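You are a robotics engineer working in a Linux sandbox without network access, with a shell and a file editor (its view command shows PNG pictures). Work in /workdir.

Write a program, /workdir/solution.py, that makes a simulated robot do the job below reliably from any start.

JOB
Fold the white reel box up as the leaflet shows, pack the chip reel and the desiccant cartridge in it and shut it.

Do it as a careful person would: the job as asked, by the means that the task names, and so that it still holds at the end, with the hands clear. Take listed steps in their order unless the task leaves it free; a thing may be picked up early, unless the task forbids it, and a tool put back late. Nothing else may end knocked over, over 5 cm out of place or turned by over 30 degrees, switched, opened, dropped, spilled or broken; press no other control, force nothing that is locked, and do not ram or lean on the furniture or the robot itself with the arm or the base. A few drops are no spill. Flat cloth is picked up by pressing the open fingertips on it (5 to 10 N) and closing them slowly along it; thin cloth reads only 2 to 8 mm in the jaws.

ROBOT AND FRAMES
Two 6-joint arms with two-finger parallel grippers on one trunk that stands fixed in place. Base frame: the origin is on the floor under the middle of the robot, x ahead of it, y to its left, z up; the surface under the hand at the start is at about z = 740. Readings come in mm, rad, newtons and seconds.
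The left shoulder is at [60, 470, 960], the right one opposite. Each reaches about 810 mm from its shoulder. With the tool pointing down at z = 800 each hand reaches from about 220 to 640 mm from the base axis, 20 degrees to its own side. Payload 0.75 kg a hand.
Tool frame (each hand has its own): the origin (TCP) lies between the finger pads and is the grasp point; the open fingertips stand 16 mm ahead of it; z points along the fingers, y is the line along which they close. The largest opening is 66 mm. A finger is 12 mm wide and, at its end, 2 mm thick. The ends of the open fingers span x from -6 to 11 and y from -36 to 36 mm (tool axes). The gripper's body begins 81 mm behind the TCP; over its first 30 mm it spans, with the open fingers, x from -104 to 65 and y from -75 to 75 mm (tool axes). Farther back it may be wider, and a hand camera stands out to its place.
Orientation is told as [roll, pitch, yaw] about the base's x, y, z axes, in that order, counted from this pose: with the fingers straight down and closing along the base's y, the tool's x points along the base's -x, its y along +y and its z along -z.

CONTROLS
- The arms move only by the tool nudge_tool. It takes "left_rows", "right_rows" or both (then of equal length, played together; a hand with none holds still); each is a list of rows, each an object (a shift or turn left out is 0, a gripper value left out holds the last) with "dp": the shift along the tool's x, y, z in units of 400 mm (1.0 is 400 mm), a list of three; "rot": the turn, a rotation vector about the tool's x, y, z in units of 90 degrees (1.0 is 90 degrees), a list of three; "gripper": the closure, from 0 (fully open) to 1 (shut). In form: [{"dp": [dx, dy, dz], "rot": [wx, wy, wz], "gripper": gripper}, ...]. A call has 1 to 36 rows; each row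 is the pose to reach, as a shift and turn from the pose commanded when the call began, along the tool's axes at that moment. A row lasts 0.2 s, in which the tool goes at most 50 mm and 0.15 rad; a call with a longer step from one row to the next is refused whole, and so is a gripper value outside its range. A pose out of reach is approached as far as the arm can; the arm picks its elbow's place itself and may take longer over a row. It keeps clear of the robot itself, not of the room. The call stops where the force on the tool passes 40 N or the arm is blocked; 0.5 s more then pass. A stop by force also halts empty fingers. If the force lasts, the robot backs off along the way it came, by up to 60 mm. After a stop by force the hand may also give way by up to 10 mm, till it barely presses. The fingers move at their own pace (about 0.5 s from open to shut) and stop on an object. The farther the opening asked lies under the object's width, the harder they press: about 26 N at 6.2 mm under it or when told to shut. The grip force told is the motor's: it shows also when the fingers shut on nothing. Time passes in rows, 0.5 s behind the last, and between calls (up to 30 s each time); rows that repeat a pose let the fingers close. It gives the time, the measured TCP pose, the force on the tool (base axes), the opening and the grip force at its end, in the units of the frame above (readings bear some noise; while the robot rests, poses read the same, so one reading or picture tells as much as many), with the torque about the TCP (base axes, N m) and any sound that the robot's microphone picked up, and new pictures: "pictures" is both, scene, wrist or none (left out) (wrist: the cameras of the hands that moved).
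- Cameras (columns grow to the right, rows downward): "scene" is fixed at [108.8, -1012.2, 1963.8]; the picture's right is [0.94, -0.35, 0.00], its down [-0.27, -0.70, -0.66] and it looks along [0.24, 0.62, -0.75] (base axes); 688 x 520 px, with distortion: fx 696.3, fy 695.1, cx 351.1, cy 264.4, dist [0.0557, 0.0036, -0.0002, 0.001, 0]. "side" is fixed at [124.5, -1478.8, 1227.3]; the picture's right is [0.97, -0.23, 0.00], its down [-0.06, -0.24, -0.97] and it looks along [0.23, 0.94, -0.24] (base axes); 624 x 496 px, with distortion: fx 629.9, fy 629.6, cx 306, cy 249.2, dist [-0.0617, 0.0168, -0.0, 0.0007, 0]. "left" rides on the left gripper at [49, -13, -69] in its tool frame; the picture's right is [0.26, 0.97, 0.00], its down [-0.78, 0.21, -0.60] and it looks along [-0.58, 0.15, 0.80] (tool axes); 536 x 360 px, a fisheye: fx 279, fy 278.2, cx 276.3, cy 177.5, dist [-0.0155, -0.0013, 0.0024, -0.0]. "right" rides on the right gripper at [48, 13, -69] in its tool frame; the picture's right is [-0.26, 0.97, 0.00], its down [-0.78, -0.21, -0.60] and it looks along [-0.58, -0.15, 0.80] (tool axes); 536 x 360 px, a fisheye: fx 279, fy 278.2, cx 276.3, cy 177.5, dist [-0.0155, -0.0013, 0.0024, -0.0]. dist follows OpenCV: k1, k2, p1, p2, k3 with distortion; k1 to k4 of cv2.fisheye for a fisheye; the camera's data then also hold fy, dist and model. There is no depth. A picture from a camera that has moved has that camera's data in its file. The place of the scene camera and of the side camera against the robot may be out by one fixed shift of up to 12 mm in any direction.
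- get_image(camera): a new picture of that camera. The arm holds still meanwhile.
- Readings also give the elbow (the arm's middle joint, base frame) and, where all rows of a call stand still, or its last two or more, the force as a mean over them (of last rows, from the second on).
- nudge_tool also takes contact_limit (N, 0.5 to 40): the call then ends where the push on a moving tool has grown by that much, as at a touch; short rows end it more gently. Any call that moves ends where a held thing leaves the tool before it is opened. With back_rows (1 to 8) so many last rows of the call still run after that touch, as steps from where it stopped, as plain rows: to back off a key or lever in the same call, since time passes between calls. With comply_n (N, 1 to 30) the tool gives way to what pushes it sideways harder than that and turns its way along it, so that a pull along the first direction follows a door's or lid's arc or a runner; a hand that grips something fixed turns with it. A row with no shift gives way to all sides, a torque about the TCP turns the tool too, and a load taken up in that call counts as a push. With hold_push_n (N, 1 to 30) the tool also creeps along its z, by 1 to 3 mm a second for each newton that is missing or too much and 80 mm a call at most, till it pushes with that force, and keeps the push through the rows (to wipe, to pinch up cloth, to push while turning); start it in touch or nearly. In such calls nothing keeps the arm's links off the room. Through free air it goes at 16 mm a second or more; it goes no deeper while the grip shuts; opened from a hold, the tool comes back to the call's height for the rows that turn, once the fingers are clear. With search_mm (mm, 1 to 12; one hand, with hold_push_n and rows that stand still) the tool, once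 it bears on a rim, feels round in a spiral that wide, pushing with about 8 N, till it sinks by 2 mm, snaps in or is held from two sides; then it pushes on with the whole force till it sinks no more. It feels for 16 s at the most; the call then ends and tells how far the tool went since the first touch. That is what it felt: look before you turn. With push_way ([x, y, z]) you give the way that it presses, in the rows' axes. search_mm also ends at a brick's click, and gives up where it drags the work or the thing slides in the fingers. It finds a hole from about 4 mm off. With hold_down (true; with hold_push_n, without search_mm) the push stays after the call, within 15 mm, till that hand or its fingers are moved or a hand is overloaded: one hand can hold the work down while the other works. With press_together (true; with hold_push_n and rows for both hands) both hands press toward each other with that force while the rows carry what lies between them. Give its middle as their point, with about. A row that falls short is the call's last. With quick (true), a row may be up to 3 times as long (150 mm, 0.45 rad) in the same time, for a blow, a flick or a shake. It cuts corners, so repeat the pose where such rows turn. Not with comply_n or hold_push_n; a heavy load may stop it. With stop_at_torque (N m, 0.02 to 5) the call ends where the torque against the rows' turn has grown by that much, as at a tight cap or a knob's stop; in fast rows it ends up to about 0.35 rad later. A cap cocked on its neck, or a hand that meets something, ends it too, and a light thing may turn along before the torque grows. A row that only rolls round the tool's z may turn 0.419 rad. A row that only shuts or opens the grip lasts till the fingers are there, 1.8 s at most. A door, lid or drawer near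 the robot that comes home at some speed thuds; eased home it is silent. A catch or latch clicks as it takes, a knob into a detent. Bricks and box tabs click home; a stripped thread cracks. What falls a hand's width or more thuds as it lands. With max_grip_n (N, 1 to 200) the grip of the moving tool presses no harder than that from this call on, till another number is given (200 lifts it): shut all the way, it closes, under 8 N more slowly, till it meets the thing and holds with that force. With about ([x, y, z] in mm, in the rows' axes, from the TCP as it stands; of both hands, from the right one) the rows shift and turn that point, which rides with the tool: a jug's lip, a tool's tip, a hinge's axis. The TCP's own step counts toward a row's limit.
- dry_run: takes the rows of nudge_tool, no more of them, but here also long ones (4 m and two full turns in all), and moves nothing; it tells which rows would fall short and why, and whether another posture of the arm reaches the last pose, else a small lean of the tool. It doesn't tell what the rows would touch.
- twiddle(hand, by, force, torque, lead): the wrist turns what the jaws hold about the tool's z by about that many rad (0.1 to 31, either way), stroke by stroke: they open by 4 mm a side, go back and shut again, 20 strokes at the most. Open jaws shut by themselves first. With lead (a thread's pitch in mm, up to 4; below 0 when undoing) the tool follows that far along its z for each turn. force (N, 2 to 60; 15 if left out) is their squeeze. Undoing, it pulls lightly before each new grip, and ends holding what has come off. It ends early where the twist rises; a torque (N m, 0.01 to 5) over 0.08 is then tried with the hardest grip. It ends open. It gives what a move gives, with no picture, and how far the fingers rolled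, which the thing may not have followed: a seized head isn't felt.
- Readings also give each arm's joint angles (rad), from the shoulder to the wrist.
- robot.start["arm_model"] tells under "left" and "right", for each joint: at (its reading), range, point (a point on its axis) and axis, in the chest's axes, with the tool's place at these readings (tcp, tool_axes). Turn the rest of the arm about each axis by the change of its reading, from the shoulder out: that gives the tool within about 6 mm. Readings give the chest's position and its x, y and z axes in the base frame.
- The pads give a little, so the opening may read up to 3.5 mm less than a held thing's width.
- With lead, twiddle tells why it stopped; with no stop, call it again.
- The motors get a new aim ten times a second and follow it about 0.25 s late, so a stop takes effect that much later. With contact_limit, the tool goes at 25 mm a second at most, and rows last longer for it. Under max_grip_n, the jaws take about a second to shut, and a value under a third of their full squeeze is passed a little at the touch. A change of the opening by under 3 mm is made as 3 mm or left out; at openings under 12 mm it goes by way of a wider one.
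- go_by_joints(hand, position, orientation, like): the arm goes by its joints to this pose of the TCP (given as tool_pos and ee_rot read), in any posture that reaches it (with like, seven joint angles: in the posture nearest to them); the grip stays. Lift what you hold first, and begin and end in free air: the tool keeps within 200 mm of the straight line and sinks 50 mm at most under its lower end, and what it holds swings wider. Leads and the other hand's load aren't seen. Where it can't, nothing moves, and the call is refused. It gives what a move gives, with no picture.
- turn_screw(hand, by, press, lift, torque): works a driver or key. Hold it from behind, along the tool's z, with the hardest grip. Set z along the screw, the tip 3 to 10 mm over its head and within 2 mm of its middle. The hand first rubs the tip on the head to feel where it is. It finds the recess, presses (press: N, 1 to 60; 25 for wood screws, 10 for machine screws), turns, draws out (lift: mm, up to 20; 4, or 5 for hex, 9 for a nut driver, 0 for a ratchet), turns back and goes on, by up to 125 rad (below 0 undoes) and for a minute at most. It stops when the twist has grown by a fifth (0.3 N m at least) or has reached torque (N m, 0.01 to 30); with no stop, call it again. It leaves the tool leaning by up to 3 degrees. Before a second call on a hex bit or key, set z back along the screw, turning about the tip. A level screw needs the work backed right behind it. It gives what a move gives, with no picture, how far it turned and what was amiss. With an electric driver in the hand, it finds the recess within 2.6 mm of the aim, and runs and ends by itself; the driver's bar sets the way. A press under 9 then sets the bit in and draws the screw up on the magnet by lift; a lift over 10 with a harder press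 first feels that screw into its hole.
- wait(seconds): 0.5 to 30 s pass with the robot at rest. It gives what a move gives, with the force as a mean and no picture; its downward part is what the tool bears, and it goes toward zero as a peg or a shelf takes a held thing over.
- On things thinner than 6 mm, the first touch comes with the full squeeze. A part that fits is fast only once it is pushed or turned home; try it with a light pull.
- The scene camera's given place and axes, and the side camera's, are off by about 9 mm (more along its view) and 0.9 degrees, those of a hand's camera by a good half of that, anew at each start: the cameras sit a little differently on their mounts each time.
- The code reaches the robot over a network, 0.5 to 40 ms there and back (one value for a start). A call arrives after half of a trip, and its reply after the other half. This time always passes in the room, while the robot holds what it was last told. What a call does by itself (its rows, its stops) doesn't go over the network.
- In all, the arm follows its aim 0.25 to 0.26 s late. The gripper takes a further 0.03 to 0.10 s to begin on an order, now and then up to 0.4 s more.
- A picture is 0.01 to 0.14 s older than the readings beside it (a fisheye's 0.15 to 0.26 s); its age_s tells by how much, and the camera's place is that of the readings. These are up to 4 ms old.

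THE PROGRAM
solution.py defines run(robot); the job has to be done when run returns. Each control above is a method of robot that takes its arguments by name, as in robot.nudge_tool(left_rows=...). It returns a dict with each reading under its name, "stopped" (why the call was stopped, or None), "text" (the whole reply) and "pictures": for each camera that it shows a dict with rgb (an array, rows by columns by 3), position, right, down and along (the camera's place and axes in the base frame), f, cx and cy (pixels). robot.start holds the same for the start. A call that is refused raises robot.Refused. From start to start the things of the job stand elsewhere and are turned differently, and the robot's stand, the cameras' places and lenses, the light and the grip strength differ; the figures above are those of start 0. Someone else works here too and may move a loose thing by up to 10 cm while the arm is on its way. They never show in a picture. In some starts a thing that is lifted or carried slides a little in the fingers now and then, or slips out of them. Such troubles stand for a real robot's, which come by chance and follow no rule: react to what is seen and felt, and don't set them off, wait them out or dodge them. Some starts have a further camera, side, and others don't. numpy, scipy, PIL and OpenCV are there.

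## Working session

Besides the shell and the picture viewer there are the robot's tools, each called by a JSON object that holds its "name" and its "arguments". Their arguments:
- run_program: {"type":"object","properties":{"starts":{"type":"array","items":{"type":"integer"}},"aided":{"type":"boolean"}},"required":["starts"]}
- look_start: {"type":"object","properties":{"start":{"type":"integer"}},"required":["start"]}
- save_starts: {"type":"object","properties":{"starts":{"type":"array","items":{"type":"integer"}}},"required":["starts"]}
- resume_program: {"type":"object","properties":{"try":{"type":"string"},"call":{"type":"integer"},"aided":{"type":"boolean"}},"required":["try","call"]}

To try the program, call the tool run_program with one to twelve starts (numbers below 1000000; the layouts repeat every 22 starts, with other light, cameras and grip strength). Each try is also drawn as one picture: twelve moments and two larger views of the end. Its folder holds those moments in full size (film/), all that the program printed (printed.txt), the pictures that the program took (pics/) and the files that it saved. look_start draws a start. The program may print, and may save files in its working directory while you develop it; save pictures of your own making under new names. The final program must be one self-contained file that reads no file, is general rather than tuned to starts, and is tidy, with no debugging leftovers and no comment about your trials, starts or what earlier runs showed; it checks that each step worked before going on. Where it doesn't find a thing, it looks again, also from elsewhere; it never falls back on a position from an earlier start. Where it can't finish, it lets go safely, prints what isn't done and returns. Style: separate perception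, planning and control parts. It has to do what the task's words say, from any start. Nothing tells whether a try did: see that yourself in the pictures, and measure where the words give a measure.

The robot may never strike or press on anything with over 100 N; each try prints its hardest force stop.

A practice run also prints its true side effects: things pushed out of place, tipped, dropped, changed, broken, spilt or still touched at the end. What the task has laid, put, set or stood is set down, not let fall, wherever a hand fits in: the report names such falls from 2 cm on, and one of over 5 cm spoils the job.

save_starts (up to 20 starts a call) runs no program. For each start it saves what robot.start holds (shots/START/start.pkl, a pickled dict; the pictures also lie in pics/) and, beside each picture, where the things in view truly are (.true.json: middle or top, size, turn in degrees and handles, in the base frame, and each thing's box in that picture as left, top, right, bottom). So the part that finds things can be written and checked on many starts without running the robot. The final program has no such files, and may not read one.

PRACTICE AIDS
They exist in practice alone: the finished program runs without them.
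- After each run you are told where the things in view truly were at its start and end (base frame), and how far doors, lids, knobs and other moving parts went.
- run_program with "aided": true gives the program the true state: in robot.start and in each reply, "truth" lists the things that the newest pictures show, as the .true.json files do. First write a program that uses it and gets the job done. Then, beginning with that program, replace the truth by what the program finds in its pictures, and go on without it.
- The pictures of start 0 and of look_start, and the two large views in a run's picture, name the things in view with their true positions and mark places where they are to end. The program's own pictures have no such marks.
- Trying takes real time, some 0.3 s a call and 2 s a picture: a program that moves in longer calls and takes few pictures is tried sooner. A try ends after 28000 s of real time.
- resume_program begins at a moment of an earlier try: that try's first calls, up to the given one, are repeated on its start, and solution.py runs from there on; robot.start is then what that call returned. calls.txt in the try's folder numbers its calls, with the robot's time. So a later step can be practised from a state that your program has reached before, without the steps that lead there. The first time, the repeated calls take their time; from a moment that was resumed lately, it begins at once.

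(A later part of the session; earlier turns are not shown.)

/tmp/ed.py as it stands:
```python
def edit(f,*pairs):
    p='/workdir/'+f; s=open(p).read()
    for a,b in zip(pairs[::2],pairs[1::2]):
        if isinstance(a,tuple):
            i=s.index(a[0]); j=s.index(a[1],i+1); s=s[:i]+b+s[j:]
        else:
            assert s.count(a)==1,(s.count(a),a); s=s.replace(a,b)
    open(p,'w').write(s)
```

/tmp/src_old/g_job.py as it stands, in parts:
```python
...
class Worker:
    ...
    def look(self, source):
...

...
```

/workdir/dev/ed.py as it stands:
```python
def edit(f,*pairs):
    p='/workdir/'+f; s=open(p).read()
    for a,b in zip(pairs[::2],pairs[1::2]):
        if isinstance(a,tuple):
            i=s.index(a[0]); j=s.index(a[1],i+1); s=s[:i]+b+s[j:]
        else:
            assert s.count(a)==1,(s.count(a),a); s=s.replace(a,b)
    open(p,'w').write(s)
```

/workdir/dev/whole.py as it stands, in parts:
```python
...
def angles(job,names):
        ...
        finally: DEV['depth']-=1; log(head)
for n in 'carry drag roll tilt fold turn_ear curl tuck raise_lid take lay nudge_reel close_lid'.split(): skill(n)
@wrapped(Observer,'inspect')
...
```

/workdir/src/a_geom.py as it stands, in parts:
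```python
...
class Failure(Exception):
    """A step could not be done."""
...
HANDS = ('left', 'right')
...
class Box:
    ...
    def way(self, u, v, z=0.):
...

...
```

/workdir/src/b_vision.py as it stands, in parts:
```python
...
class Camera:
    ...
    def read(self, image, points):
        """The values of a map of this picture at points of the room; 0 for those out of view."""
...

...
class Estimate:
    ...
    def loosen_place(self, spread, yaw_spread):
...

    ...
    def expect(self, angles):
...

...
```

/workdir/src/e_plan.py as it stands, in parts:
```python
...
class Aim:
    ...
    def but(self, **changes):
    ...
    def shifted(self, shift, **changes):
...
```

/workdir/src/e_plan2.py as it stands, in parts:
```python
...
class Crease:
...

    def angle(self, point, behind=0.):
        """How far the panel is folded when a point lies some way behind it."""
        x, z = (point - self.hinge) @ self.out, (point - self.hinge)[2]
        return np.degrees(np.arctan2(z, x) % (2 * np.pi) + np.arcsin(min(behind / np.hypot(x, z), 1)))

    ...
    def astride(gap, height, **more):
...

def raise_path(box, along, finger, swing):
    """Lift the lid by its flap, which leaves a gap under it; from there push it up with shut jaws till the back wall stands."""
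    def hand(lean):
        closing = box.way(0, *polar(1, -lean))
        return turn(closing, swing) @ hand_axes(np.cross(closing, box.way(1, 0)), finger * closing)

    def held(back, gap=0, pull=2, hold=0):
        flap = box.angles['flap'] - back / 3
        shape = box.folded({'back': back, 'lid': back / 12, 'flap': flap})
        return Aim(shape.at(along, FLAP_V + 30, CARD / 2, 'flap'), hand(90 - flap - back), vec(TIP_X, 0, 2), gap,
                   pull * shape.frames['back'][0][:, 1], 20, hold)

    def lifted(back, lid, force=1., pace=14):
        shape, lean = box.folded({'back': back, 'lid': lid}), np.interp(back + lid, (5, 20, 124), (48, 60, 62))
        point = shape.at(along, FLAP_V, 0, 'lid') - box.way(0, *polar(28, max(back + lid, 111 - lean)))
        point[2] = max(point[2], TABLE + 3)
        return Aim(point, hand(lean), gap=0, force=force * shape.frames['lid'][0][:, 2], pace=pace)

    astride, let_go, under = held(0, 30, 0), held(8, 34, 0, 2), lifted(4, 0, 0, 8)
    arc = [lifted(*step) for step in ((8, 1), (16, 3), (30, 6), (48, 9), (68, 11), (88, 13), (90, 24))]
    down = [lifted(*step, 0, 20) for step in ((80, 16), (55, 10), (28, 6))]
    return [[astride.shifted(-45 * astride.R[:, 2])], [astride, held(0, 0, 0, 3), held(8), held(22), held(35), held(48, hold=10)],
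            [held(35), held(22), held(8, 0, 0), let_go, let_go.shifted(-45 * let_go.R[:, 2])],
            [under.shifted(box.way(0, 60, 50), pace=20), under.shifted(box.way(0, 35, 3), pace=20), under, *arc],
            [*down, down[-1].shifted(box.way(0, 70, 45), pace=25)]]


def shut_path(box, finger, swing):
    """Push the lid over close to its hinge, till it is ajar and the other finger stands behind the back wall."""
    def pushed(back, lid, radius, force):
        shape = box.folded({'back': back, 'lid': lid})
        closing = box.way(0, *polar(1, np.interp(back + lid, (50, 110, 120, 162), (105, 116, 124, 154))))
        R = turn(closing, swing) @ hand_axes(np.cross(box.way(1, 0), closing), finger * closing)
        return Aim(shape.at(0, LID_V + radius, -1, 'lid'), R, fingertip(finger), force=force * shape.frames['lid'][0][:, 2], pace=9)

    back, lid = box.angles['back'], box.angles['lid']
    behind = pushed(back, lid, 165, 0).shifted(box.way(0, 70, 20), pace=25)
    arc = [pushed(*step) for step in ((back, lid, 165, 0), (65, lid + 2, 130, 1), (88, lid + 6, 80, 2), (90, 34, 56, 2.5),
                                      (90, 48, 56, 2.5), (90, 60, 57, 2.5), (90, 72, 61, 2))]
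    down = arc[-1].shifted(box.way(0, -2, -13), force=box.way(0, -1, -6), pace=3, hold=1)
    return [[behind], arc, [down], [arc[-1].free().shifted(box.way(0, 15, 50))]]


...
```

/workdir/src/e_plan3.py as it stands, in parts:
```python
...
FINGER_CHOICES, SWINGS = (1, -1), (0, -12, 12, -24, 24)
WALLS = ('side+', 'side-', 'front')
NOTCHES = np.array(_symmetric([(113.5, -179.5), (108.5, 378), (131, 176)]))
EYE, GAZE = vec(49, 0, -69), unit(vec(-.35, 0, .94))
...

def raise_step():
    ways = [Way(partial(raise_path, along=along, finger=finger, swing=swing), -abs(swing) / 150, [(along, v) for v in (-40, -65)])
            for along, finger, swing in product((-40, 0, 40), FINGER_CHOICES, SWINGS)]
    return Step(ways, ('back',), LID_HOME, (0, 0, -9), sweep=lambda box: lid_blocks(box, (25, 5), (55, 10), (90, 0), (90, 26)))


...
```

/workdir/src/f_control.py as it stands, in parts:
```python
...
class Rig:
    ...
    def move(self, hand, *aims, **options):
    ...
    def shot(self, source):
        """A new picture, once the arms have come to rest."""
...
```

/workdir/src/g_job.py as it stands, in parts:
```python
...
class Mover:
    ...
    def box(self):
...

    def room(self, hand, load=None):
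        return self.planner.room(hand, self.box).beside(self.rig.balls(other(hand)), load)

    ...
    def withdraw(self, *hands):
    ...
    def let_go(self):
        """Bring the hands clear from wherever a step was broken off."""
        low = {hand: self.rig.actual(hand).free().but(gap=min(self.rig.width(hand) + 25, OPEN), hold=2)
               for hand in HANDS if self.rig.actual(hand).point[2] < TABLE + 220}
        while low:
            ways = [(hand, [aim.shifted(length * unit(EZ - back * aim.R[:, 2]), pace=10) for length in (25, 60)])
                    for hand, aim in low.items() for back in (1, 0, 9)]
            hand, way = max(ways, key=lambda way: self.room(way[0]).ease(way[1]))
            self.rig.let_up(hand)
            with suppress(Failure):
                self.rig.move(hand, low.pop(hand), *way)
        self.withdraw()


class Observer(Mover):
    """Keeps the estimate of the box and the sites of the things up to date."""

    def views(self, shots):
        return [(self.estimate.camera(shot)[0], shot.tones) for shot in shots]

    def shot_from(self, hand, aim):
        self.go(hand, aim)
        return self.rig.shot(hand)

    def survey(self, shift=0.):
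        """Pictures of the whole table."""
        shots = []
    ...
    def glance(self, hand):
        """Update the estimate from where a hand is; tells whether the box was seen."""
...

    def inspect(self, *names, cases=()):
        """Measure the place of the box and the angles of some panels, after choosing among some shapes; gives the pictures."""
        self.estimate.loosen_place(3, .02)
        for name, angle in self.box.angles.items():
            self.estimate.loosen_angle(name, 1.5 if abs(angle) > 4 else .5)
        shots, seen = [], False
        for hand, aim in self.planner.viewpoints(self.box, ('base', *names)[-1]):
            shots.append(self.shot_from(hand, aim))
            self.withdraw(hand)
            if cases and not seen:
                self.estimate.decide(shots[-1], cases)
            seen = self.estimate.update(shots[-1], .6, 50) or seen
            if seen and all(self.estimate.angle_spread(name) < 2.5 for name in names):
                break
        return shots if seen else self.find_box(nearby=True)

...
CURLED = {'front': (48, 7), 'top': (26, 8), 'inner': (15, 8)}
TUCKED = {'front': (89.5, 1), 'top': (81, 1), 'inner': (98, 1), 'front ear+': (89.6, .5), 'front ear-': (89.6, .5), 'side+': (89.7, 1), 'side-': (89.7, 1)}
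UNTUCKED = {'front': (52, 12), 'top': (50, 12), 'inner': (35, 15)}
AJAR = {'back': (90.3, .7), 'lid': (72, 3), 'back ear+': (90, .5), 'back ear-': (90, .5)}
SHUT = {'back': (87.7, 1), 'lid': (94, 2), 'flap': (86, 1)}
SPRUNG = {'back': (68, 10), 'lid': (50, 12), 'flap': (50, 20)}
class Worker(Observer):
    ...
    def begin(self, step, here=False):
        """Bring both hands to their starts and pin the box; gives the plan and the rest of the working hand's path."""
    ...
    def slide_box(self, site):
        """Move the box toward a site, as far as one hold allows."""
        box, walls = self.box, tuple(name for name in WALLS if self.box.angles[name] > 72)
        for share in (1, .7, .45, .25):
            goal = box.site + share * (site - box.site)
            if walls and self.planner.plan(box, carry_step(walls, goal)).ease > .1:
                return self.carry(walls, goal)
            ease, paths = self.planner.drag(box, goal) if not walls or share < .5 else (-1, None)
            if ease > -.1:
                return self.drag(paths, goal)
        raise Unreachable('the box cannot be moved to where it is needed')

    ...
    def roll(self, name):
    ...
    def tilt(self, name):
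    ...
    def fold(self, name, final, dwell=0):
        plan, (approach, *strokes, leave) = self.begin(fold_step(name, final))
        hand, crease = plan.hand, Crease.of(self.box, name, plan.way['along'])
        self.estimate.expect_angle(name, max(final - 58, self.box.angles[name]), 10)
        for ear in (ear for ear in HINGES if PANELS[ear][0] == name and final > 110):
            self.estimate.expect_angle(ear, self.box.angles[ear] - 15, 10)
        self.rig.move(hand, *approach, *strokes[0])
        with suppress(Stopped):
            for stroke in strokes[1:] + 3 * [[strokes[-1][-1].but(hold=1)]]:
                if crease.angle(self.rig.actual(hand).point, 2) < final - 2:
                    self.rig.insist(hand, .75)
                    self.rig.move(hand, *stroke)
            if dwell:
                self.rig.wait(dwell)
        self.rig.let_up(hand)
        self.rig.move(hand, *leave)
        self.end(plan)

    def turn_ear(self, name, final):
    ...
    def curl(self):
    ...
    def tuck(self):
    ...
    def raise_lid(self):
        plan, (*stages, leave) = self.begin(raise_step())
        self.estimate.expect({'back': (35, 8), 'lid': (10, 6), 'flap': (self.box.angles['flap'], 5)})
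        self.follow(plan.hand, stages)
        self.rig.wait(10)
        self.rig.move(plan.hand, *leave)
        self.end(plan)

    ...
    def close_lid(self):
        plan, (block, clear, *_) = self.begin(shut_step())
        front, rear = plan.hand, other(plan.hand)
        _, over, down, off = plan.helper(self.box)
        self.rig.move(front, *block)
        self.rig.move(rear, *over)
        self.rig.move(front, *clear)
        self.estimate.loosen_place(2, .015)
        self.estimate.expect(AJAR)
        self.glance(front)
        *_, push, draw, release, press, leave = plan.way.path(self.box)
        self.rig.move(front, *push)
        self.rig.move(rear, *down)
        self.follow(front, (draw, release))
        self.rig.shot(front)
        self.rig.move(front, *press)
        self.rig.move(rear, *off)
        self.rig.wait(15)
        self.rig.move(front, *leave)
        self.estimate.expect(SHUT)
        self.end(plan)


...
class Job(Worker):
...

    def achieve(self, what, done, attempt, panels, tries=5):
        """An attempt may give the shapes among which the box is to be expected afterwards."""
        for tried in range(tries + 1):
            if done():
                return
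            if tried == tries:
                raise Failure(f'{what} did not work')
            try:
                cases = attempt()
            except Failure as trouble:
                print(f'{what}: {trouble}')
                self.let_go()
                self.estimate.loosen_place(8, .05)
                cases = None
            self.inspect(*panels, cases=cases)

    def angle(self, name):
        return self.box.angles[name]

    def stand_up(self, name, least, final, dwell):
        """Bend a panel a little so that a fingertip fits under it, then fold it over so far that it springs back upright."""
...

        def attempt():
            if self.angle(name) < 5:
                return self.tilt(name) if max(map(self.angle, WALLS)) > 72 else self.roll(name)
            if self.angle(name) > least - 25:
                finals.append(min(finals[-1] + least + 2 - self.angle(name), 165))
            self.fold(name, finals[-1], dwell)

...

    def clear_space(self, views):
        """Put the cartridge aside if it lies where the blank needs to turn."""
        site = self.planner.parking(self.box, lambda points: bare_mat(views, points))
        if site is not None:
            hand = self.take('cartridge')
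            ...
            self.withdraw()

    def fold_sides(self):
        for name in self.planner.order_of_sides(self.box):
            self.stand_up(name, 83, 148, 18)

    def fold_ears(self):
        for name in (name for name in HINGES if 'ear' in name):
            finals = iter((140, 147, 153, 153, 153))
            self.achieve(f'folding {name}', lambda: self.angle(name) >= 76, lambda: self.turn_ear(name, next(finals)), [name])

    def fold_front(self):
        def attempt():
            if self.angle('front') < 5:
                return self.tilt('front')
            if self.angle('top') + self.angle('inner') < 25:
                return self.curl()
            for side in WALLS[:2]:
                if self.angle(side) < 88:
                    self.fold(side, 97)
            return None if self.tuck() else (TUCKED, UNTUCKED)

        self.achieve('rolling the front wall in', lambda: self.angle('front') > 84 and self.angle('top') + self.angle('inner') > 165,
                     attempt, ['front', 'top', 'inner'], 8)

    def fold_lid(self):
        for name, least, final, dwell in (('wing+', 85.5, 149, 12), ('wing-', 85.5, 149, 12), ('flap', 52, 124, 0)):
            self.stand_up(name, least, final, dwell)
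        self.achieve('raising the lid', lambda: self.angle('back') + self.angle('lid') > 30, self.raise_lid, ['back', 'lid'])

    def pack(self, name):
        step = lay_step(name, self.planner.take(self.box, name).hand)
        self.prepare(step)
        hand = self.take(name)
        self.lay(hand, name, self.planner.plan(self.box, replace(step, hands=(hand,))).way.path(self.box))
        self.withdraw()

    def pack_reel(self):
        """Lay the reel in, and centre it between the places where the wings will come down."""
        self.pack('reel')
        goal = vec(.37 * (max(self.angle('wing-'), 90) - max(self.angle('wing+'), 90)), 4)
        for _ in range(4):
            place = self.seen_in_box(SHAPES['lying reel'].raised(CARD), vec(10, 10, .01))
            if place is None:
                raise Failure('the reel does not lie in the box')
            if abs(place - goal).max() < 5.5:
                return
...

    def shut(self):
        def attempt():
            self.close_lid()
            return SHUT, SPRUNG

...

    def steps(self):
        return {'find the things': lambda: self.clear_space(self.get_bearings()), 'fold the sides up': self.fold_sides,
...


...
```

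```bash
cd /workdir && sed -n 200,335p src/a_geom.py; grep -n "def \|^class " src/b_vision.py src/c_find.py src/e_plan.py; sed -n '/def decide/,/^$/p;/def expect(/,/^$/p' src/b_vision.py
```

```text
def _mirror(outline):
    return [(-u, v) for u, v in outline][::-1]


def _symmetric(half):
    return half + _mirror(half)


_SIDE = [(SIDE_U, -EAR_V), (158.1, -EAR_V), (158.1, EAR_V), (SIDE_U, EAR_V)]
_BACK_EAR = [(109.5, EAR_V), (156.3, EAR_V), (156.3, 147.5), (146.3, 166.5), (109.5, 166.5)]
_FRONT_EAR = [(109.5, -169.5), (146.3, -169.5), (156.3, -150.5), (156.3, -EAR_V), (109.5, -EAR_V)]
_WING = [(WING_U, 167), (113, 171.5), (124, 181.5), (136, 197), (145.5, 215), (145.5, 352), (WING_U, 369)]
_INNER = [(43, -221), (45, -224), (73, -224), (75, -221), (102, -221), (104, -169.2)]

# name: parent, a point on the crease, direction away from the crease, outline; all on the flat blank
PANELS = {
    'base': (None, None, None, _symmetric([(SIDE_U, -WALL_V), (SIDE_U, WALL_V)])),
    'side+': ('base', (SIDE_U, 0), (1, 0), _SIDE),
    'side-': ('base', (-SIDE_U, 0), (-1, 0), _mirror(_SIDE)),
    'back ear+': ('side+', (0, EAR_V), (0, 1), _BACK_EAR),
    'back ear-': ('side-', (0, EAR_V), (0, 1), _mirror(_BACK_EAR)),
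    'front ear+': ('side+', (0, -EAR_V), (0, -1), _FRONT_EAR),
    'front ear-': ('side-', (0, -EAR_V), (0, -1), _mirror(_FRONT_EAR)),
    'front': ('base', (0, -WALL_V), (0, -1), _symmetric([(108, -162.7), (108, -WALL_V)])),
    'top': ('front', (0, -162.7), (0, -1), _symmetric([(104.3, -169.2), (104.3, -162.7)])),
    'inner': ('top', (0, -169.2), (0, -1), _symmetric(_INNER)),
    'back': ('base', (0, WALL_V), (0, 1), _symmetric([(108, WALL_V), (108, LID_V)])),
    'lid': ('back', (0, LID_V), (0, 1), _symmetric([(WING_U, LID_V), (WING_U, FLAP_V)])),
    'wing+': ('lid', (WING_U, 0), (1, 0), _WING),
    'wing-': ('lid', (-WING_U, 0), (-1, 0), _mirror(_WING)),
    'flap': ('lid', (0, FLAP_V), (0, 1), _symmetric([(99, FLAP_V), (86, 418.5)])),
}
NAMES = list(PANELS)
HINGES = NAMES[1:]


def _lineage(name):
    return [name] + _lineage(PANELS[name][0]) if name else []


CARRIES = np.array([[hinge in _lineage(name) for hinge in HINGES] for name in NAMES])


def sided(name, sign):
    return name + ('+' if sign > 0 else '-')


class Box:
    """The box at one place, with its hinges at given angles."""

    def __init__(self, x, y, yaw, angles=None):
        self.origin, self.yaw, self.R = vec(x, y, TABLE), yaw, about_z(yaw)
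        self.angles = {name: 0. for name in HINGES} | (angles or {})
        self.frames, self.hinges = {'base': (self.R, self.origin)}, {}
        for name in HINGES:
            parent, point, out, _ = PANELS[name]
            R, t = self.frames[parent]
            axis, centre = vec(out[1], -out[0], 0), vec(*point, CARD / 2)
            folded = R @ turn(axis, self.angles[name])
            self.frames[name] = (folded, t + (R - folded) @ centre)
            self.hinges[name] = (R @ axis, t + R @ centre)

    def folded(self, angles):
        return Box(*self.origin[:2], self.yaw, self.angles | angles)

    def placed(self, x, y, yaw):
        return Box(x, y, yaw, self.angles)

    @property
    def site(self):
        return vec(*self.origin[:2], self.yaw)

    def at(self, u, v, z=0., panel='base'):
        R, t = self.frames[panel]
        return t + R @ vec(u, v, z)

    def way(self, u, v, z=0.):
        return self.R @ vec(u, v, z)

    def local(self, points):
        return (points - self.origin) @ self.R

    def place(self, points, panels):
        """Where points of the flat blank are now."""
        R, t = (np.array([self.frames[name][i] for name in NAMES])[panels] for i in (0, 1))
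        return np.einsum('nij,nj->ni', R, points) + t


# ======================================================================================================
# Models: the things to pack
# ======================================================================================================

REEL_RADIUS, REEL_WIDTH, REEL_HEIGHT, BITE = 89., 18., 835., 24.
CARTRIDGE = vec(56, 36, 17) / 2


def ring(radius, first=0, last=330, count=12):
    return [polar(radius, degrees) for degrees in np.linspace(first, last, count)]


def placed(points, sites):
    """Points of a thing's own frame at one or many sites (x, y, yaw)."""
    return points @ np.swapaxes(about_z(sites[..., 2]), -1, -2) + (sites * vec(1, 1, 0))[..., None, :]


@dataclass
class Shape:
    """How a thing looks: its colour, points on it, points around it, and points whose hull is its outline."""
    tone: str
    core: list
    halo: list
    corners: list = None

    def raised(self, height):
        return Shape(self.tone, *(np.array(points) + height * EZ for points in (self.core, self.halo, self.corners)))


def _on_leaflet(up, across):
    return 96 * up, 210 * across, 872 + 132 * up


SHAPES = {
    'reel': Shape('reel', [(x, 0, REEL_HEIGHT + z) for x, z in ring(76, -30, 210, 9) + ring(30, 0, 270, 4)],
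                  [(x, 0, REEL_HEIGHT + z) for x, z in ring(115, -15, 195, 8)],
                  [(x, y, REEL_HEIGHT + z) for x, z in ring(REEL_RADIUS, 0, 354, 60) for y in (-REEL_WIDTH / 2, REEL_WIDTH / 2)]),
    'lying reel': Shape('reel', [(x, y, TABLE + REEL_WIDTH) for x, y in ring(80) + ring(20, 0, 270, 4)], [(x, y, TABLE + 9) for x, y in ring(115)],
                        [(x, y, TABLE + z) for x, y in ring(REEL_RADIUS, 0, 354, 60) for z in (0, REEL_WIDTH)]),
    'cartridge': Shape('card', [(x, y, TABLE + 13) for x, y in ring(12, 0, 288, 5)], [(x, y, TABLE + 8) for x, y in ring(48)],
                       [CARTRIDGE * corner + (TABLE + CARTRIDGE[2]) * EZ for corner in product((-1, 1), repeat=3)]),
    'leaflet': Shape('card', [_on_leaflet(*at) for at in product((-.85, -.3, .3, .85), (-.88, -.3, .3, .88))],
                     [_on_leaflet(*at) for at in [*product((-.8, 0, .8), (-1.14, 1.14)), *product((1.16,), (-.7, 0, .7))]]
                     + [(-120, y, TABLE) for y in (-170, -60, 60, 170)], [_on_leaflet(*at) for at in product((-1, 1), repeat=2)]),
}


src/b_vision.py:5:class Camera:
src/b_vision.py:8:    def __init__(self, picture):
src/b_vision.py:15:    def moved(self, R, shift):
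src/b_vision.py:20:    def nudged(self, change, pivot):
src/b_vision.py:25:    def project(self, points):
src/b_vision.py:34:    def _distort(self, m):
src/b_vision.py:42:    def sees(self, points, border=6):
src/b_vision.py:47:    def read(self, image, points):
src/b_vision.py:52:    def gradient(self, points):
src/b_vision.py:58:def sample(image, uv):
src/b_vision.py:66:def blur(image, sigma):
src/b_vision.py:70:def peaks(response, positions):
src/b_vision.py:79:def image_normals(camera, points, tangents, outwards):
src/b_vision.py:87:def finger_outline(gap):
src/b_vision.py:99:def fit_mount(camera, gap):
src/b_vision.py:112:        def misses(c):
src/b_vision.py:124:class Tones:
src/b_vision.py:127:    def __init__(self, rgb):
src/b_vision.py:142:    def hide(self, camera, centres, radii):
src/b_vision.py:157:def _edge_table():
src/b_vision.py:161:    def add(a, b, name, kind, spacing):
src/b_vision.py:188:def card_in_the_way(box, eye, points, own):
src/b_vision.py:202:class Edges:
src/b_vision.py:205:    def __init__(self, box, camera, panels=np.ones(len(NAMES), bool)):
src/b_vision.py:231:    def measure(self, tones, reach):
src/b_vision.py:237:        def tone(image, *offsets):
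src/b_vision.py:259:class Shot:
src/b_vision.py:265:    def __post_init__(self):
src/b_vision.py:270:class Fit:
src/b_vision.py:274:    def share(self):
src/b_vision.py:277:    def count(self):
src/b_vision.py:281:class Estimate:
src/b_vision.py:287:    def __init__(self):
src/b_vision.py:292:    def kinematics(self, hand, x=None):
src/b_vision.py:295:    def box(self, x=None):
src/b_vision.py:299:    def _reset(self, index, value, spread):
src/b_vision.py:303:    def expect_place(self, x, y, yaw, spread, yaw_spread):
src/b_vision.py:307:    def loosen_place(self, spread, yaw_spread):
src/b_vision.py:310:    def expect_angle(self, name, value, spread):
src/b_vision.py:313:    def expect(self, angles):
src/b_vision.py:317:    def loosen_angle(self, name, spread):
src/b_vision.py:321:    def angle_spread(self, name):
src/b_vision.py:325:    def camera(self, shot, x=None):
src/b_vision.py:339:    def _sensitivity(self, box, twists, points, panel, gradient):
src/b_vision.py:348:    def _search(self, shot, panels):
src/b_vision.py:375:    def _scan(self, shot, x, name):
src/b_vision.py:388:    def _refine(self, shot, x, panels, reaches):
src/b_vision.py:408:    def fit(self, shot):
src/b_vision.py:422:    def update(self, shot, share=.55, count=18):
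src/b_vision.py:430:    def decide(self, shot, cases):
src/b_vision.py:432:        def merit(case):
src/c_find.py:6:def grid(*ranges):
src/c_find.py:10:def box_shape(box):
src/c_find.py:22:def likely_sites(views, shape, sites, count=1):
src/c_find.py:36:def silhouette(camera, shape, site, count=60):
src/c_find.py:49:def fit_site(views, shape, site, spread):
src/c_find.py:66:def find_thing(views, name, blocks):
src/c_find.py:77:def find_table_edge(views):
src/c_find.py:85:def bare_mat(views, points):
src/c_find.py:89:def locate_box(estimate, shots, views, nearby):
src/e_plan.py:6:class Aim:
src/e_plan.py:17:    def tcp(self):
src/e_plan.py:20:    def but(self, **changes):
src/e_plan.py:23:    def shifted(self, shift, **changes):
src/e_plan.py:26:    def by(self, tip):
src/e_plan.py:30:    def free(self):
src/e_plan.py:34:def rows_between(start, aims, turn_pace=.11):
src/e_plan.py:49:def attitude(heading, lean, roll=0.):
src/e_plan.py:55:class Block:
src/e_plan.py:60:    def distance(self, points):
src/e_plan.py:64:    def points(self):
src/e_plan.py:68:def panel_blocks(box):
src/e_plan.py:76:def raised_blocks(box, but=()):
src/e_plan.py:82:def tipped_blocks(box, pinned, degrees):
src/e_plan.py:90:def lid_blocks(box, *shapes):
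src/e_plan.py:109:def arm_balls(kinematics, q, gap, load=None):
src/e_plan.py:121:def stacked(aims):
src/e_plan.py:125:class Room:
src/e_plan.py:128:    def __init__(self, kinematics, blocks, work):
src/e_plan.py:132:    def beside(self, other_arm, load=None):
src/e_plan.py:137:    def swept(self, p, R, gap):
src/e_plan.py:142:    def clearance(self, q, gap, touching=False):
src/e_plan.py:154:    def ease_of(self, p, R, gap):
src/e_plan.py:164:    def ease(self, aims):
src/e_plan.py:167:    def _passes(self, postures, gap, spare):
src/e_plan.py:174:    def _steps(self, corners):
src/e_plan.py:183:    def _raised(self, q, height):
src/e_plan.py:193:    def _corners(self, start, goal):
src/e_plan.py:205:    def way(self, start, goal, gap, spare=25.):
    def expect(self, angles):
        for name, (value, spread) in angles.items():
            self.expect_angle(name, value, spread)

    def decide(self, shot, cases):
        """Expect the one among some shapes of the box that fits a shot best."""
        def merit(case):
            trial = copy.deepcopy(self)
            trial.expect(case)
            return (trial.fit(shot)[2].matched - .6).sum()
```

```bash
cd /workdir && python3 dev/lg.py '08[45]_start*' | grep -E "=====|fold side|ear " | cut -c1-150 | head -120
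```

```text
===== 084_start0
#85 fold side+ 148 18 {0.24 l a85f-1s-24l8} => 85/85?
#121 fold side- 148 18 {0.32 r a0f-1s0l8} => 83/82?
#142 fold side- 150 18 {0.34 r a0f-1s0l14} => 89/89?
#161 ear bE+ 140 {0.97 l h270l20f-1} => 83/82
#179 ear bE- 140 {0.89 l h0l10f1} => 79/78?
#197 ear fE+ 140 {1.00 r h0l20f1} <h> => 80/82
#218 ear fE- 140 {0.90 r h0l0f1} <h> <h> => 79/79
===== 084_start17
#60 fold side+ 148 18 {0.66 r a-85f-1s24l14} => 96/95?
#95 fold side- 148 18 {0.48 l a40f1s0l14} => 85/84? OFF fE- -15/-6
#118 ear bE+ 140 {0.26 l h315l20f-1} <h> => 83/82?
#139 ear bE- 140 {1.00 l h0l0f-1} <h> <h> => 86/85
#163 ear fE+ 140 {1.00 r h0l10f1} <h> <h> <h> => 82/83
#190 ear fE- 140 {0.99 r h135l10f1} <h> => 83/83
#253 fold side+ 97 {0.74 r a-85f1s0l14}
#266 fold side- 97 {0.88 l a40f-1s0l14}
===== 084_start3
#98 fold side+ 148 18 {0.81 r a-85f1s24l8} => 87/86?
#145 fold side- 148 18 l40:X {0.22 l a85f1s12l8} => 86/86?
#171 ear bE+ 140 {0.90 l h315l20f-1} <h> => 84/83?
#192 ear bE- 140 {1.00 l h0l0f-1} <h> <h> <h> <h> => 81/80
#222 ear fE+ 140 {1.00 r h0l0f1} <h> <h> <h> => 82/82
#246 ear fE- 140 r58:X r61:X {0.91 r h135l10f1} <h> => 83/83
#311 fold side+ 97 r78:0.67 {0.60 r a-85f1s24l14}
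#324 fold side- 97 {0.84 l a40f-1s0l14}
===== 084_start8
#165 fold side+ 148 18 {0.92 l a85f-1s-24l8} => 95/94?
#200 fold side- 148 18 {0.51 r a-40f-1s0l8} => 85/86?
#220 ear bE+ 140 {0.82 l h0l0f-1} <h> => 81/80 l55:0.67
#241 ear bE- 140 {0.98 l h0l0f1} <h> => 83/82 l59:0.59
#262 ear fE+ 140 r63:0.59 {1.00 r h0l0f1} <h> <h> => 79/80
#291 ear fE- 140 r67:0.56 r68:0.56 {0.73 r h135l10f1} <h> => 81/81
#355 fold side+ 97 {0.73 r a-85f1s24l14}
#368 fold side- 97 {0.70 l a85f1s0l14}
===== 085_start0
#118 fold side+ 148 18 {0.58 l a85f-1s-24l8} => 91/89?
#160 fold side- 148 18 {0.47 r a-85f-1s12l14} => 83/81? OFF fE- -15/-1
#181 fold side- 150 18 {0.34 r a-40f-1s0l14} => 94/92? OFF fE- -16/-33
#203 ear bE+ 140 {1.00 l h0l10f-1} <h> <h> => 83/82
#229 ear bE- 140 {0.92 l h0l10f1} <h> => 80/79
#252 ear fE+ 140 {0.25 r h0l20f1} <h> => 81/82?
#275 ear fE- 140 {0.92 r h0l0f1} <h> => 79/79 =>  {0.91 r a0f1s0}
#356 fold side+ 97 {0.44 r a-85f1s12l14}
#372 fold side- 97 {0.70 l a85f-1s0l14}
===== 085_start1
#122 fold side+ 148 18 {0.99 r a-85f-1s0l14} => 95/94 OFF fE+ -15/-40
#162 fold side- 148 18 {0.48 l a85f1s-12l14} => 84/82? OFF fE- -15/-1 =>  {1.00 l a0f1s0}
#192 ear bE+ 140 {0.55 l h315l20f-1} <h> <h> => 83/82?
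#227 ear bE- 140 {1.00 l h0l0f-1} <h> <h> <h> => 81/80
#256 ear fE+ 140 {1.00 r h0l0f1} <h> => 84/84
#283 ear fE- 140 {0.65 r h0l0f1} <h> => 83/83
#346 fold side+ 97 {0.67 r a-85f1s0l14}
#362 fold side- 97 {0.77 l a85f1s0l14} =>  r61:X
#422 fold side- 97 {0.69 l a85f1s0l14} =>  OFF top 24/31 OFF inner 19/72 r69:X
#472 fold side- 97 {0.74 l a-40f-1s0l14} <out of reach> !!a pose was out of reach
===== 085_start12
#119 fold side+ 148 18 {0.87 l a85f-1s-24l14} => 90/89?
#161 fold side- 148 18 {0.21 r a-85f1s0l14} => 88/87?
#183 ear bE+ 140 {1.00 l h0l0f-1} <h> => 82/82
#206 ear bE- 140 {0.75 l h180l10f-1} <h> => 81/80
#229 ear fE+ 140 {0.44 r h45l20f1} <h> => 84/84?
#252 ear fE- 140 {0.99 r h90l10f1} => 82/81 =>  {0.97 l a0f-1s0}
#334 fold side+ 97 r58:0.62 r59:0.69 {0.79 r a-40f1s12l14}
#350 fold side- 97 {0.85 l a-40f1s12l14} =>  OFF top 40/30 OFF inner 28/11 r62:X
#400 fold side- 97 {0.70 r a40f1s0l14} =>  OFF front 43/50 OFF inner 21/5 r70:X
===== 085_start13
===== 085_start18
===== 085_start2
#125 fold side+ 148 18 {0.61 l a0f-1s-24l14} => 87/87
#167 fold side- 148 18 {0.51 r a-85f-1s12l14} => 88/87?
#198 ear bE+ 140 {1.00 l h0l10f-1} <h> <h> => 83/82
#224 ear bE- 140 l44:0.66 l45:0.62 {0.95 l h225l10f-1} <h> => 83/82
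#247 ear fE+ 140 {0.85 r h45l20f1} <h> => 83/84?
#270 ear fE- 140 {0.82 r h315l10f1} => 79/79 =>  l53:0.61 {1.00 l a0f1s0}
#348 fold side+ 97 {0.28 l a85f-1s-24l8}
#364 fold side- 97 {0.60 r a40f-1s-12l14}
#404 fold side+ 97 {0.29 l a85f-1s-24l8}
#420 fold side- 97 {0.53 r a-40f-1s0l14}
#465 fold side+ 97 {0.32 l a85f-1s-24l8}
#481 fold side- 97 r82:0.66 {0.32 r a-85f-1s0l14}
#522 fold side+ 97 {0.52 r a-85f1s12l14} =>  OFF top 39/23 OFF inner 28/8 {1.00 l a0f1s0}
#590 fold side+ 97 {0.67 l a40f-1s-24l8}
#606 fold side- 97 {0.83 r a-40f1s0l14}
===== 085_start21
#125 fold side+ 148 18 {1.00 l a85f-1s-24l8} => 92/91?
#166 fold side- 148 18 {0.23 r a-85f-1s0l8} => 86/87?
#188 ear bE+ 140 {1.00 l h0l0f-1} <h> <h> <h> => 78/77
#217 ear bE- 140 l36:0.57 l37:X {0.81 l h225l10f-1} <h> => 85/83
#240 ear fE+ 140 {0.58 r h45l20f1} <h> => 83/83?
#263 ear fE- 140 {0.89 r h135l10f1} <h> => 81/82 =>  {1.00 l a0f1s0}
#344 fold side+ 97 {0.41 r a0f-1s0l14} =>  OFF top 28/37 OFF inner 14/2 {0.67 l a60f1s0}
===== 085_start4
#143 fold side+ 148 18 {0.68 l a40f-1s-24l14} => 88/88
#185 fold side- 148 18 {0.56 r a-85f1s0l8} => 87/85?
#216 ear bE+ 140 {1.00 l h0l10f-1} <h> <h> => 76/75
#242 ear bE+ 147 {0.98 l h315l10f-1} => 88/87
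#262 ear bE- 140 {1.00 l h0l0f-1} <h> <h> => 81/80
#288 ear fE+ 140 {0.84 r h45l20f1} <h> => 84/85?
#311 ear fE- 140 {0.76 r h0l0f1} => 81/81 =>  {1.00 l a0f-1s0}
#393 fold side+ 97 {0.62 r a-40f-1s12l14}
#409 fold side- 97 {0.69 l a85f-1s0l14}
```

```bash
cd /workdir && cat > /tmp/e.py <<'EOF'
exec(open('/workdir/dev/ed.py').read())
edit('src/g_job.py',
'''                self.rig.move(hand, low.pop(hand), *way)
        self.withdraw()
''','''                self.rig.move(hand, low.pop(hand), *way)
        for hand in 2 * HANDS:
            with suppress(Failure):
                self.withdraw(hand)
''',
'''    """Keeps the estimate of the box and the sites of the things up to date."""
''','''    """Keeps the estimate of the box and the sites of the things up to date.
    Outcomes are the shapes among which the box is to be expected at the next look."""
    outcomes = ()
''',
'''    def inspect(self, *names, cases=()):
        """Measure the place of the box and the angles of some panels, after choosing among some shapes; gives the pictures."""
''','''    def inspect(self, *names):
        """Measure the place of the box and the angles of some panels; gives the pictures."""
''',
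'''        shots, seen = [], False
''','''        shots, seen, cases, self.outcomes = [], False, self.outcomes, ()
''',
"'top': (81, 1), 'inner': (98, 1),","'top': (86, 1.5), 'inner': (93, 1.5),",
"strokes[1:] + 3 * [[strokes[-1][-1].but(hold=1)]]","strokes[1:] + 3 * (final > 110) * [[strokes[-1][-1].but(hold=1)]]",
'''        self.rig.shot(front)
''','',
'''        self.estimate.expect(AJAR)
        self.glance(front)
''','''        self.estimate.expect(AJAR)
        self.outcomes = SHUT, SPRUNG
        self.glance(front)
''',
('    def achieve(self','    def angle(self'),'''    def attempt(self, what, skill, panels):
        """Try a skill, and look at what it has done."""
        try:
            skill()
        except Failure as trouble:
            print(f'{what}: {trouble}')
            self.let_go()
            self.estimate.loosen_place(8, .05)
        self.inspect(*panels)

    def achieve(self, what, done, skill, panels, tries=5):
        for _ in range(tries):
            if not done():
                self.attempt(what, skill, panels)
        if not done():
            raise Failure(f'{what} did not work')

''',
('        def attempt():\n            if self.angle(name) < 5','    def clear_space'),'''        def skill():
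            if self.angle(name) < 5:
                return self.tilt(name) if max(map(self.angle, WALLS)) > 72 else self.roll(name)
            if self.angle(name) > least - 25:
                finals.append(min(finals[-1] + max(least - self.angle(name), 1), 165))
            self.fold(name, finals[-1], dwell)

        self.achieve(f'folding {name}', lambda: self.angle(name) >= least, skill, [name], 7)

''',
"self.stand_up(name, 83, 148, 18)","self.stand_up(name, 85.5, 149, 18)",
('    def fold_ears(self)','    def pack(self'),'''    def fold_ears(self):
        for name in EARS:
            finals = iter((146, 150, 153, 155, 155))
            self.achieve(f'folding {name}', lambda: self.angle(name) >= 83.5, lambda: self.turn_ear(name, next(finals)), [name])

    def fold_front(self):
        """Roll the front in over the ears, and press it till both tabs have clicked into their slots."""
        panels, both_clicks = ['front', 'top', 'inner'], self.rig.clicks + 2

        def stands():
            return self.angle('front') > 84 and self.angle('top') + self.angle('inner') > 165

        def skill():
            if self.angle('front') < 5:
                return self.tilt('front')
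            if self.angle('front') < 35:
                return self.curl()
            for side in WALLS[:2]:
                if self.angle(side) < 88:
                    self.fold(side, 97)
            self.tuck()

        for _ in range(3):
            self.achieve('rolling the front wall in', stands, skill, panels, 8)
            self.attempt('seating the tabs', self.seat_tabs, panels)
            if stands() and self.rig.clicks >= both_clicks:
                break
        if not stands():
            raise Failure('the front wall does not stay tucked in')

    def fold_lid(self):
        """Fold the wings and the flap; then raise the lid, after turning in an ear that has kept the back wall down."""
        for name, least, final, dwell in (('wing+', 85.5, 149, 12), ('wing-', 85.5, 149, 12), ('flap', 52, 124, 0)):
            self.stand_up(name, least, final, dwell)
        for final in (152, 155, 155, None):
            self.attempt('raising the lid', self.raise_lid, ['back', 'lid'])
            if self.angle('back') > 20:
                return
            if final:
                ear = min(EARS[:2], key=self.angle)
                self.attempt(f'folding {ear}', lambda: self.turn_ear(ear, final), [ear])
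        raise Failure('the back wall does not come up')

''',
('    def shut(self)','    def steps(self'),'''    def shut(self):
        self.achieve('shutting the lid', lambda: self.angle('back') + self.angle('lid') > 174, self.close_lid, ['lid'])

''')
edit('src/e_plan3.py',"WALLS = ('side+', 'side-', 'front')\n","WALLS, EARS = ('side+', 'side-', 'front'), ('back ear+', 'back ear-', 'front ear+', 'front ear-')\n")
edit('src/e_plan2.py',('    return [[astride.shifted(-45 * astride.R[:, 2])], [astride, held(0, 0, 0, 3)','def shut_path'),
'''    by_flap = [[astride.shifted(-45 * astride.R[:, 2])], [astride, held(0, 0, 0, 3), held(8), held(22), held(35), held(48, hold=10)],
               [held(35), held(22), held(8, 0, 0), let_go, let_go.shifted(-45 * let_go.R[:, 2])]]
    from_below = [[under.shifted(box.way(0, 60, 50), pace=20)], [under.shifted(box.way(0, 35, 3), pace=20), under, *arc],
                  [*down, down[-1].shifted(box.way(0, 70, 45), pace=25)]]
    return from_below if box.angles['back'] + box.angles['lid'] > 8 else by_flap + from_below


''')
edit('dev/whole.py',"curl tuck raise_lid","curl tuck seat_tabs raise_lid")
EOF
python3 /tmp/e.py && dev/mk "free whole" && cat dev/fake.py | head -50 && python3 dev/lg.py '085_start2' | tail -22 | cut -c1-200
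```

```text
# a stand-in robot without physics: checks that a trial runs and plans
import sys,pickle,json,types,os,time,numpy as np
src=open('/workdir/solution.py').read(); m=types.ModuleType('sol'); sys.modules['sol']=m; G=m.__dict__; exec(compile(src,'solution.py','exec'),G)
from scipy.spatial.transform import Rotation
os.chdir('/tmp')
class Fake:
    Refused=RuntimeError
    def __init__(s,k):
        s.start=pickle.load(open(f'/workdir/shots/{k}/start.pkl','rb')); T={}
        for c in s.start['pictures']:
            for t in json.load(open(f'/workdir/shots/{k}/pics/000_{c}.true.json'))['things']: T[t['name']]=t
        s.start['truth']=list(T.values()); s.start['text']=''
        if 'STATE' in G:
            st=pickle.loads(G['base64'].b64decode(G['STATE'])); s.start.update(G['thaw'](st['job'],{}).rig.reading); s.start['truth']=[]
        s.r=dict(s.start); s.cmd={h:s.pose(h) for h in('left','right')}
    def pose(s,h): return np.array(s.r[h+'_tool_pos']),Rotation.from_euler('xyz',s.r[h+'_ee_rot']).as_matrix()@G['HAND_DOWN']
    def set(s,h,p,R):
        s.cmd[h]=p,R; a=G['DEV'].get('arms',{}).get(h)
        if a is not None: P=G['Posture'](h,a.q); p,R=P.p,P.R
        s.r[h+'_tool_pos']=p; s.r[h+'_ee_rot']=Rotation.from_matrix(R@G['HAND_DOWN']).as_euler('xyz')
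    def go_by_joints(s,hand,position,orientation,like=None): s.set(hand,np.array(position),Rotation.from_euler('xyz',orientation).as_matrix()@G['HAND_DOWN']); return dict(s.r)
    def nudge_tool(s,**k):
        for h in('left','right'):
            if h+'_rows' in k:
                r=k[h+'_rows'][-1]; p,R=s.cmd[h]; s.set(h,p+R@r['dp']*400,R@Rotation.from_rotvec(np.array(r['rot'])*np.pi/2).as_matrix()); n=len(k[h+'_rows'])
                for r in k[h+'_rows']:
                    if 'gripper' in r: s.r[h+'_gripper_width']=66*(1-r['gripper'])
        s.r['clock']=round(s.r['clock']+.2*n+.5,1); return dict(s.r)
    def get_image(s,camera): return dict(s.r)
    def wait(s,seconds): return dict(s.r)
i0=G['Rig']._play
def play(s,c,o): G['DEV']['arms']=s.arms; i0(s,c,o)
G['Rig']._play=play
G['Estimate'].update=lambda s,*a,**k:G['Fit'](np.ones(99,bool))
K=int(sys.argv[1]); FOUND=pickle.load(open('/workdir/v/found.pkl','rb')); vec=G['vec']
G['Rig'].shot=lambda s,*a,**k:None
O=G['Observer']; O.views=lambda s,shots:[None]*len(shots)
def locate(est,*a): est.expect_place(*G['true_box']().site,1,.01); return True
G['locate_box']=locate
def find_thing(v,n,b):
    if n=='leaflet': return FOUND[K%22]['leaflet'],np.ones(3)
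    t=G['DEV']['robot'].T[{'reel':'chip reel','cartridge':'desiccant cartridge'}[n]]; return vec(*t['centre'][:2],np.radians(t['yaw'])),np.ones(3)
G['find_thing']=find_thing; G['find_table_edge']=lambda v:FOUND[K%22]['edge']; G['bare_mat']=lambda v,p:np.ones(p.shape[:-1],bool)
G['fit_site']=lambda v,sh,site,sp:(site,np.ones(len(v))); G['Worker'].holds=lambda *a:True
G['say']=lambda *a:' '.join(a); G['DEV']['fake']=True
exec(open('/workdir/dev/fake2.py').read())
open('log.txt','w'); t=time.time(); G['run'](Fake(K)); print('cpu %.0f s'%(time.time()-t))
#590 fold side+ 97 {0.67 l a40f-1s-24l8}
#606 fold side- 97 {0.83 r a-40f1s0l14}
#622 tuck  {0.58 r f1s0} <click> <click> => front=88/89 top=81/80 inner=98/98 =>  {0.89 r a-60f1s0}
#644 carry  to 405 -105 -4
#644 tilt wing+ r109:0.69 {0.54 r a-20f-1s0} => 10/9
#675 fold wing+ 149 12 {0.53 l a280f-1s-12l8} => 85/87
#695 fold wing+ 151 12 {0.65 l a280f-1s0l14} => 96/95
#715 tilt wing- {0.64 r a-20f-1s0} => 9/9
#733 fold wing- 149 12 {0.31 l a280f1s0l14} => 91/91 =>  {0.74 r a0f1s0}
#754 carry  to 351 -80 -11 =>  r127:X
#754 tilt flap {0.44 r a0f-1s15} => 8/8 =>  {1.00 r a0f1s0}
#791 carry  to 369 -105 -4
#791 fold flap 124 0 {0.51 l a0f1s0l14} => 63/61
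#818 raise_lid  {0.28 l a-40f1s0} => back=33/35? lid=11/8
#840 take reel fit(-1,-0,-0 q0.39)
#845 lay right reel =>  => in box [-9 11] [-11.  12.  12.] fit(-9,13,-0 q0.57)
#855 nudge_reel 135 15 4 {1.00 r h135f1} =>  => in box [-1  4] [-3.  5. 12.] fit(-1,4,-0 q0.58) =>  {1.00 r a-60f1s-20}
#866 carry  to 400 -10 0
#875 take cartridge fit(0,-0,0 q0.75)
#880 lay left cartridge =>  => in box [-1  4] [-2.  5. 30.] fit(-1,5,89 q0.70)
#888 close_lid  {0.50 r l26} => 93/94?
END #915 cpu84 side+=94/
```

```bash
cd /workdir && cat > /tmp/e.py <<'EOF'
exec(open('/workdir/dev/ed.py').read())
edit('src/e_plan2.py',"def raise_path(box, along, finger, swing):\n    \"\"\"Lift the lid by its flap,","def raise_path(box, along, finger, swing, flat):\n    \"\"\"Lift a flat lid by its flap,",
"from_below if box.angles['back'] + box.angles['lid'] > 8 else by_flap + from_below","by_flap + from_below if flat else from_below")
edit('src/e_plan3.py',"def raise_step():","def raise_step(flat):","partial(raise_path, along=along, finger=finger, swing=swing)","partial(raise_path, along=along, finger=finger, swing=swing, flat=flat)")
edit('src/g_job.py',"self.begin(raise_step())","self.begin(raise_step(flat=self.angle('back') + self.angle('lid') < 8))",
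'''    def angle(self, name):
        return self.box.angles[name]

''','',
'''    def room(self, hand, load=None):''','''    def angle(self, name):
        return self.box.angles[name]

    def room(self, hand, load=None):''')
EOF
python3 /tmp/e.py && sed -i "s/self\.box\.angles\[name\]), 10)/self.angle(name)), 10)/; s/self\.box\.angles\[ear\] - 15/self.angle(ear) - 15/; s/(self\.box\.angles\['flap'\], 5)/(self.angle('flap'), 5)/; s/if self\.box\.angles\[name\] > 72/if self.angle(name) > 72/" src/g_job.py && dev/mk "free whole" && grep -n "box.angles" src/g_job.py
```

```text
22:        return self.box.angles[name]
123:        for name, angle in self.box.angles.items():
```

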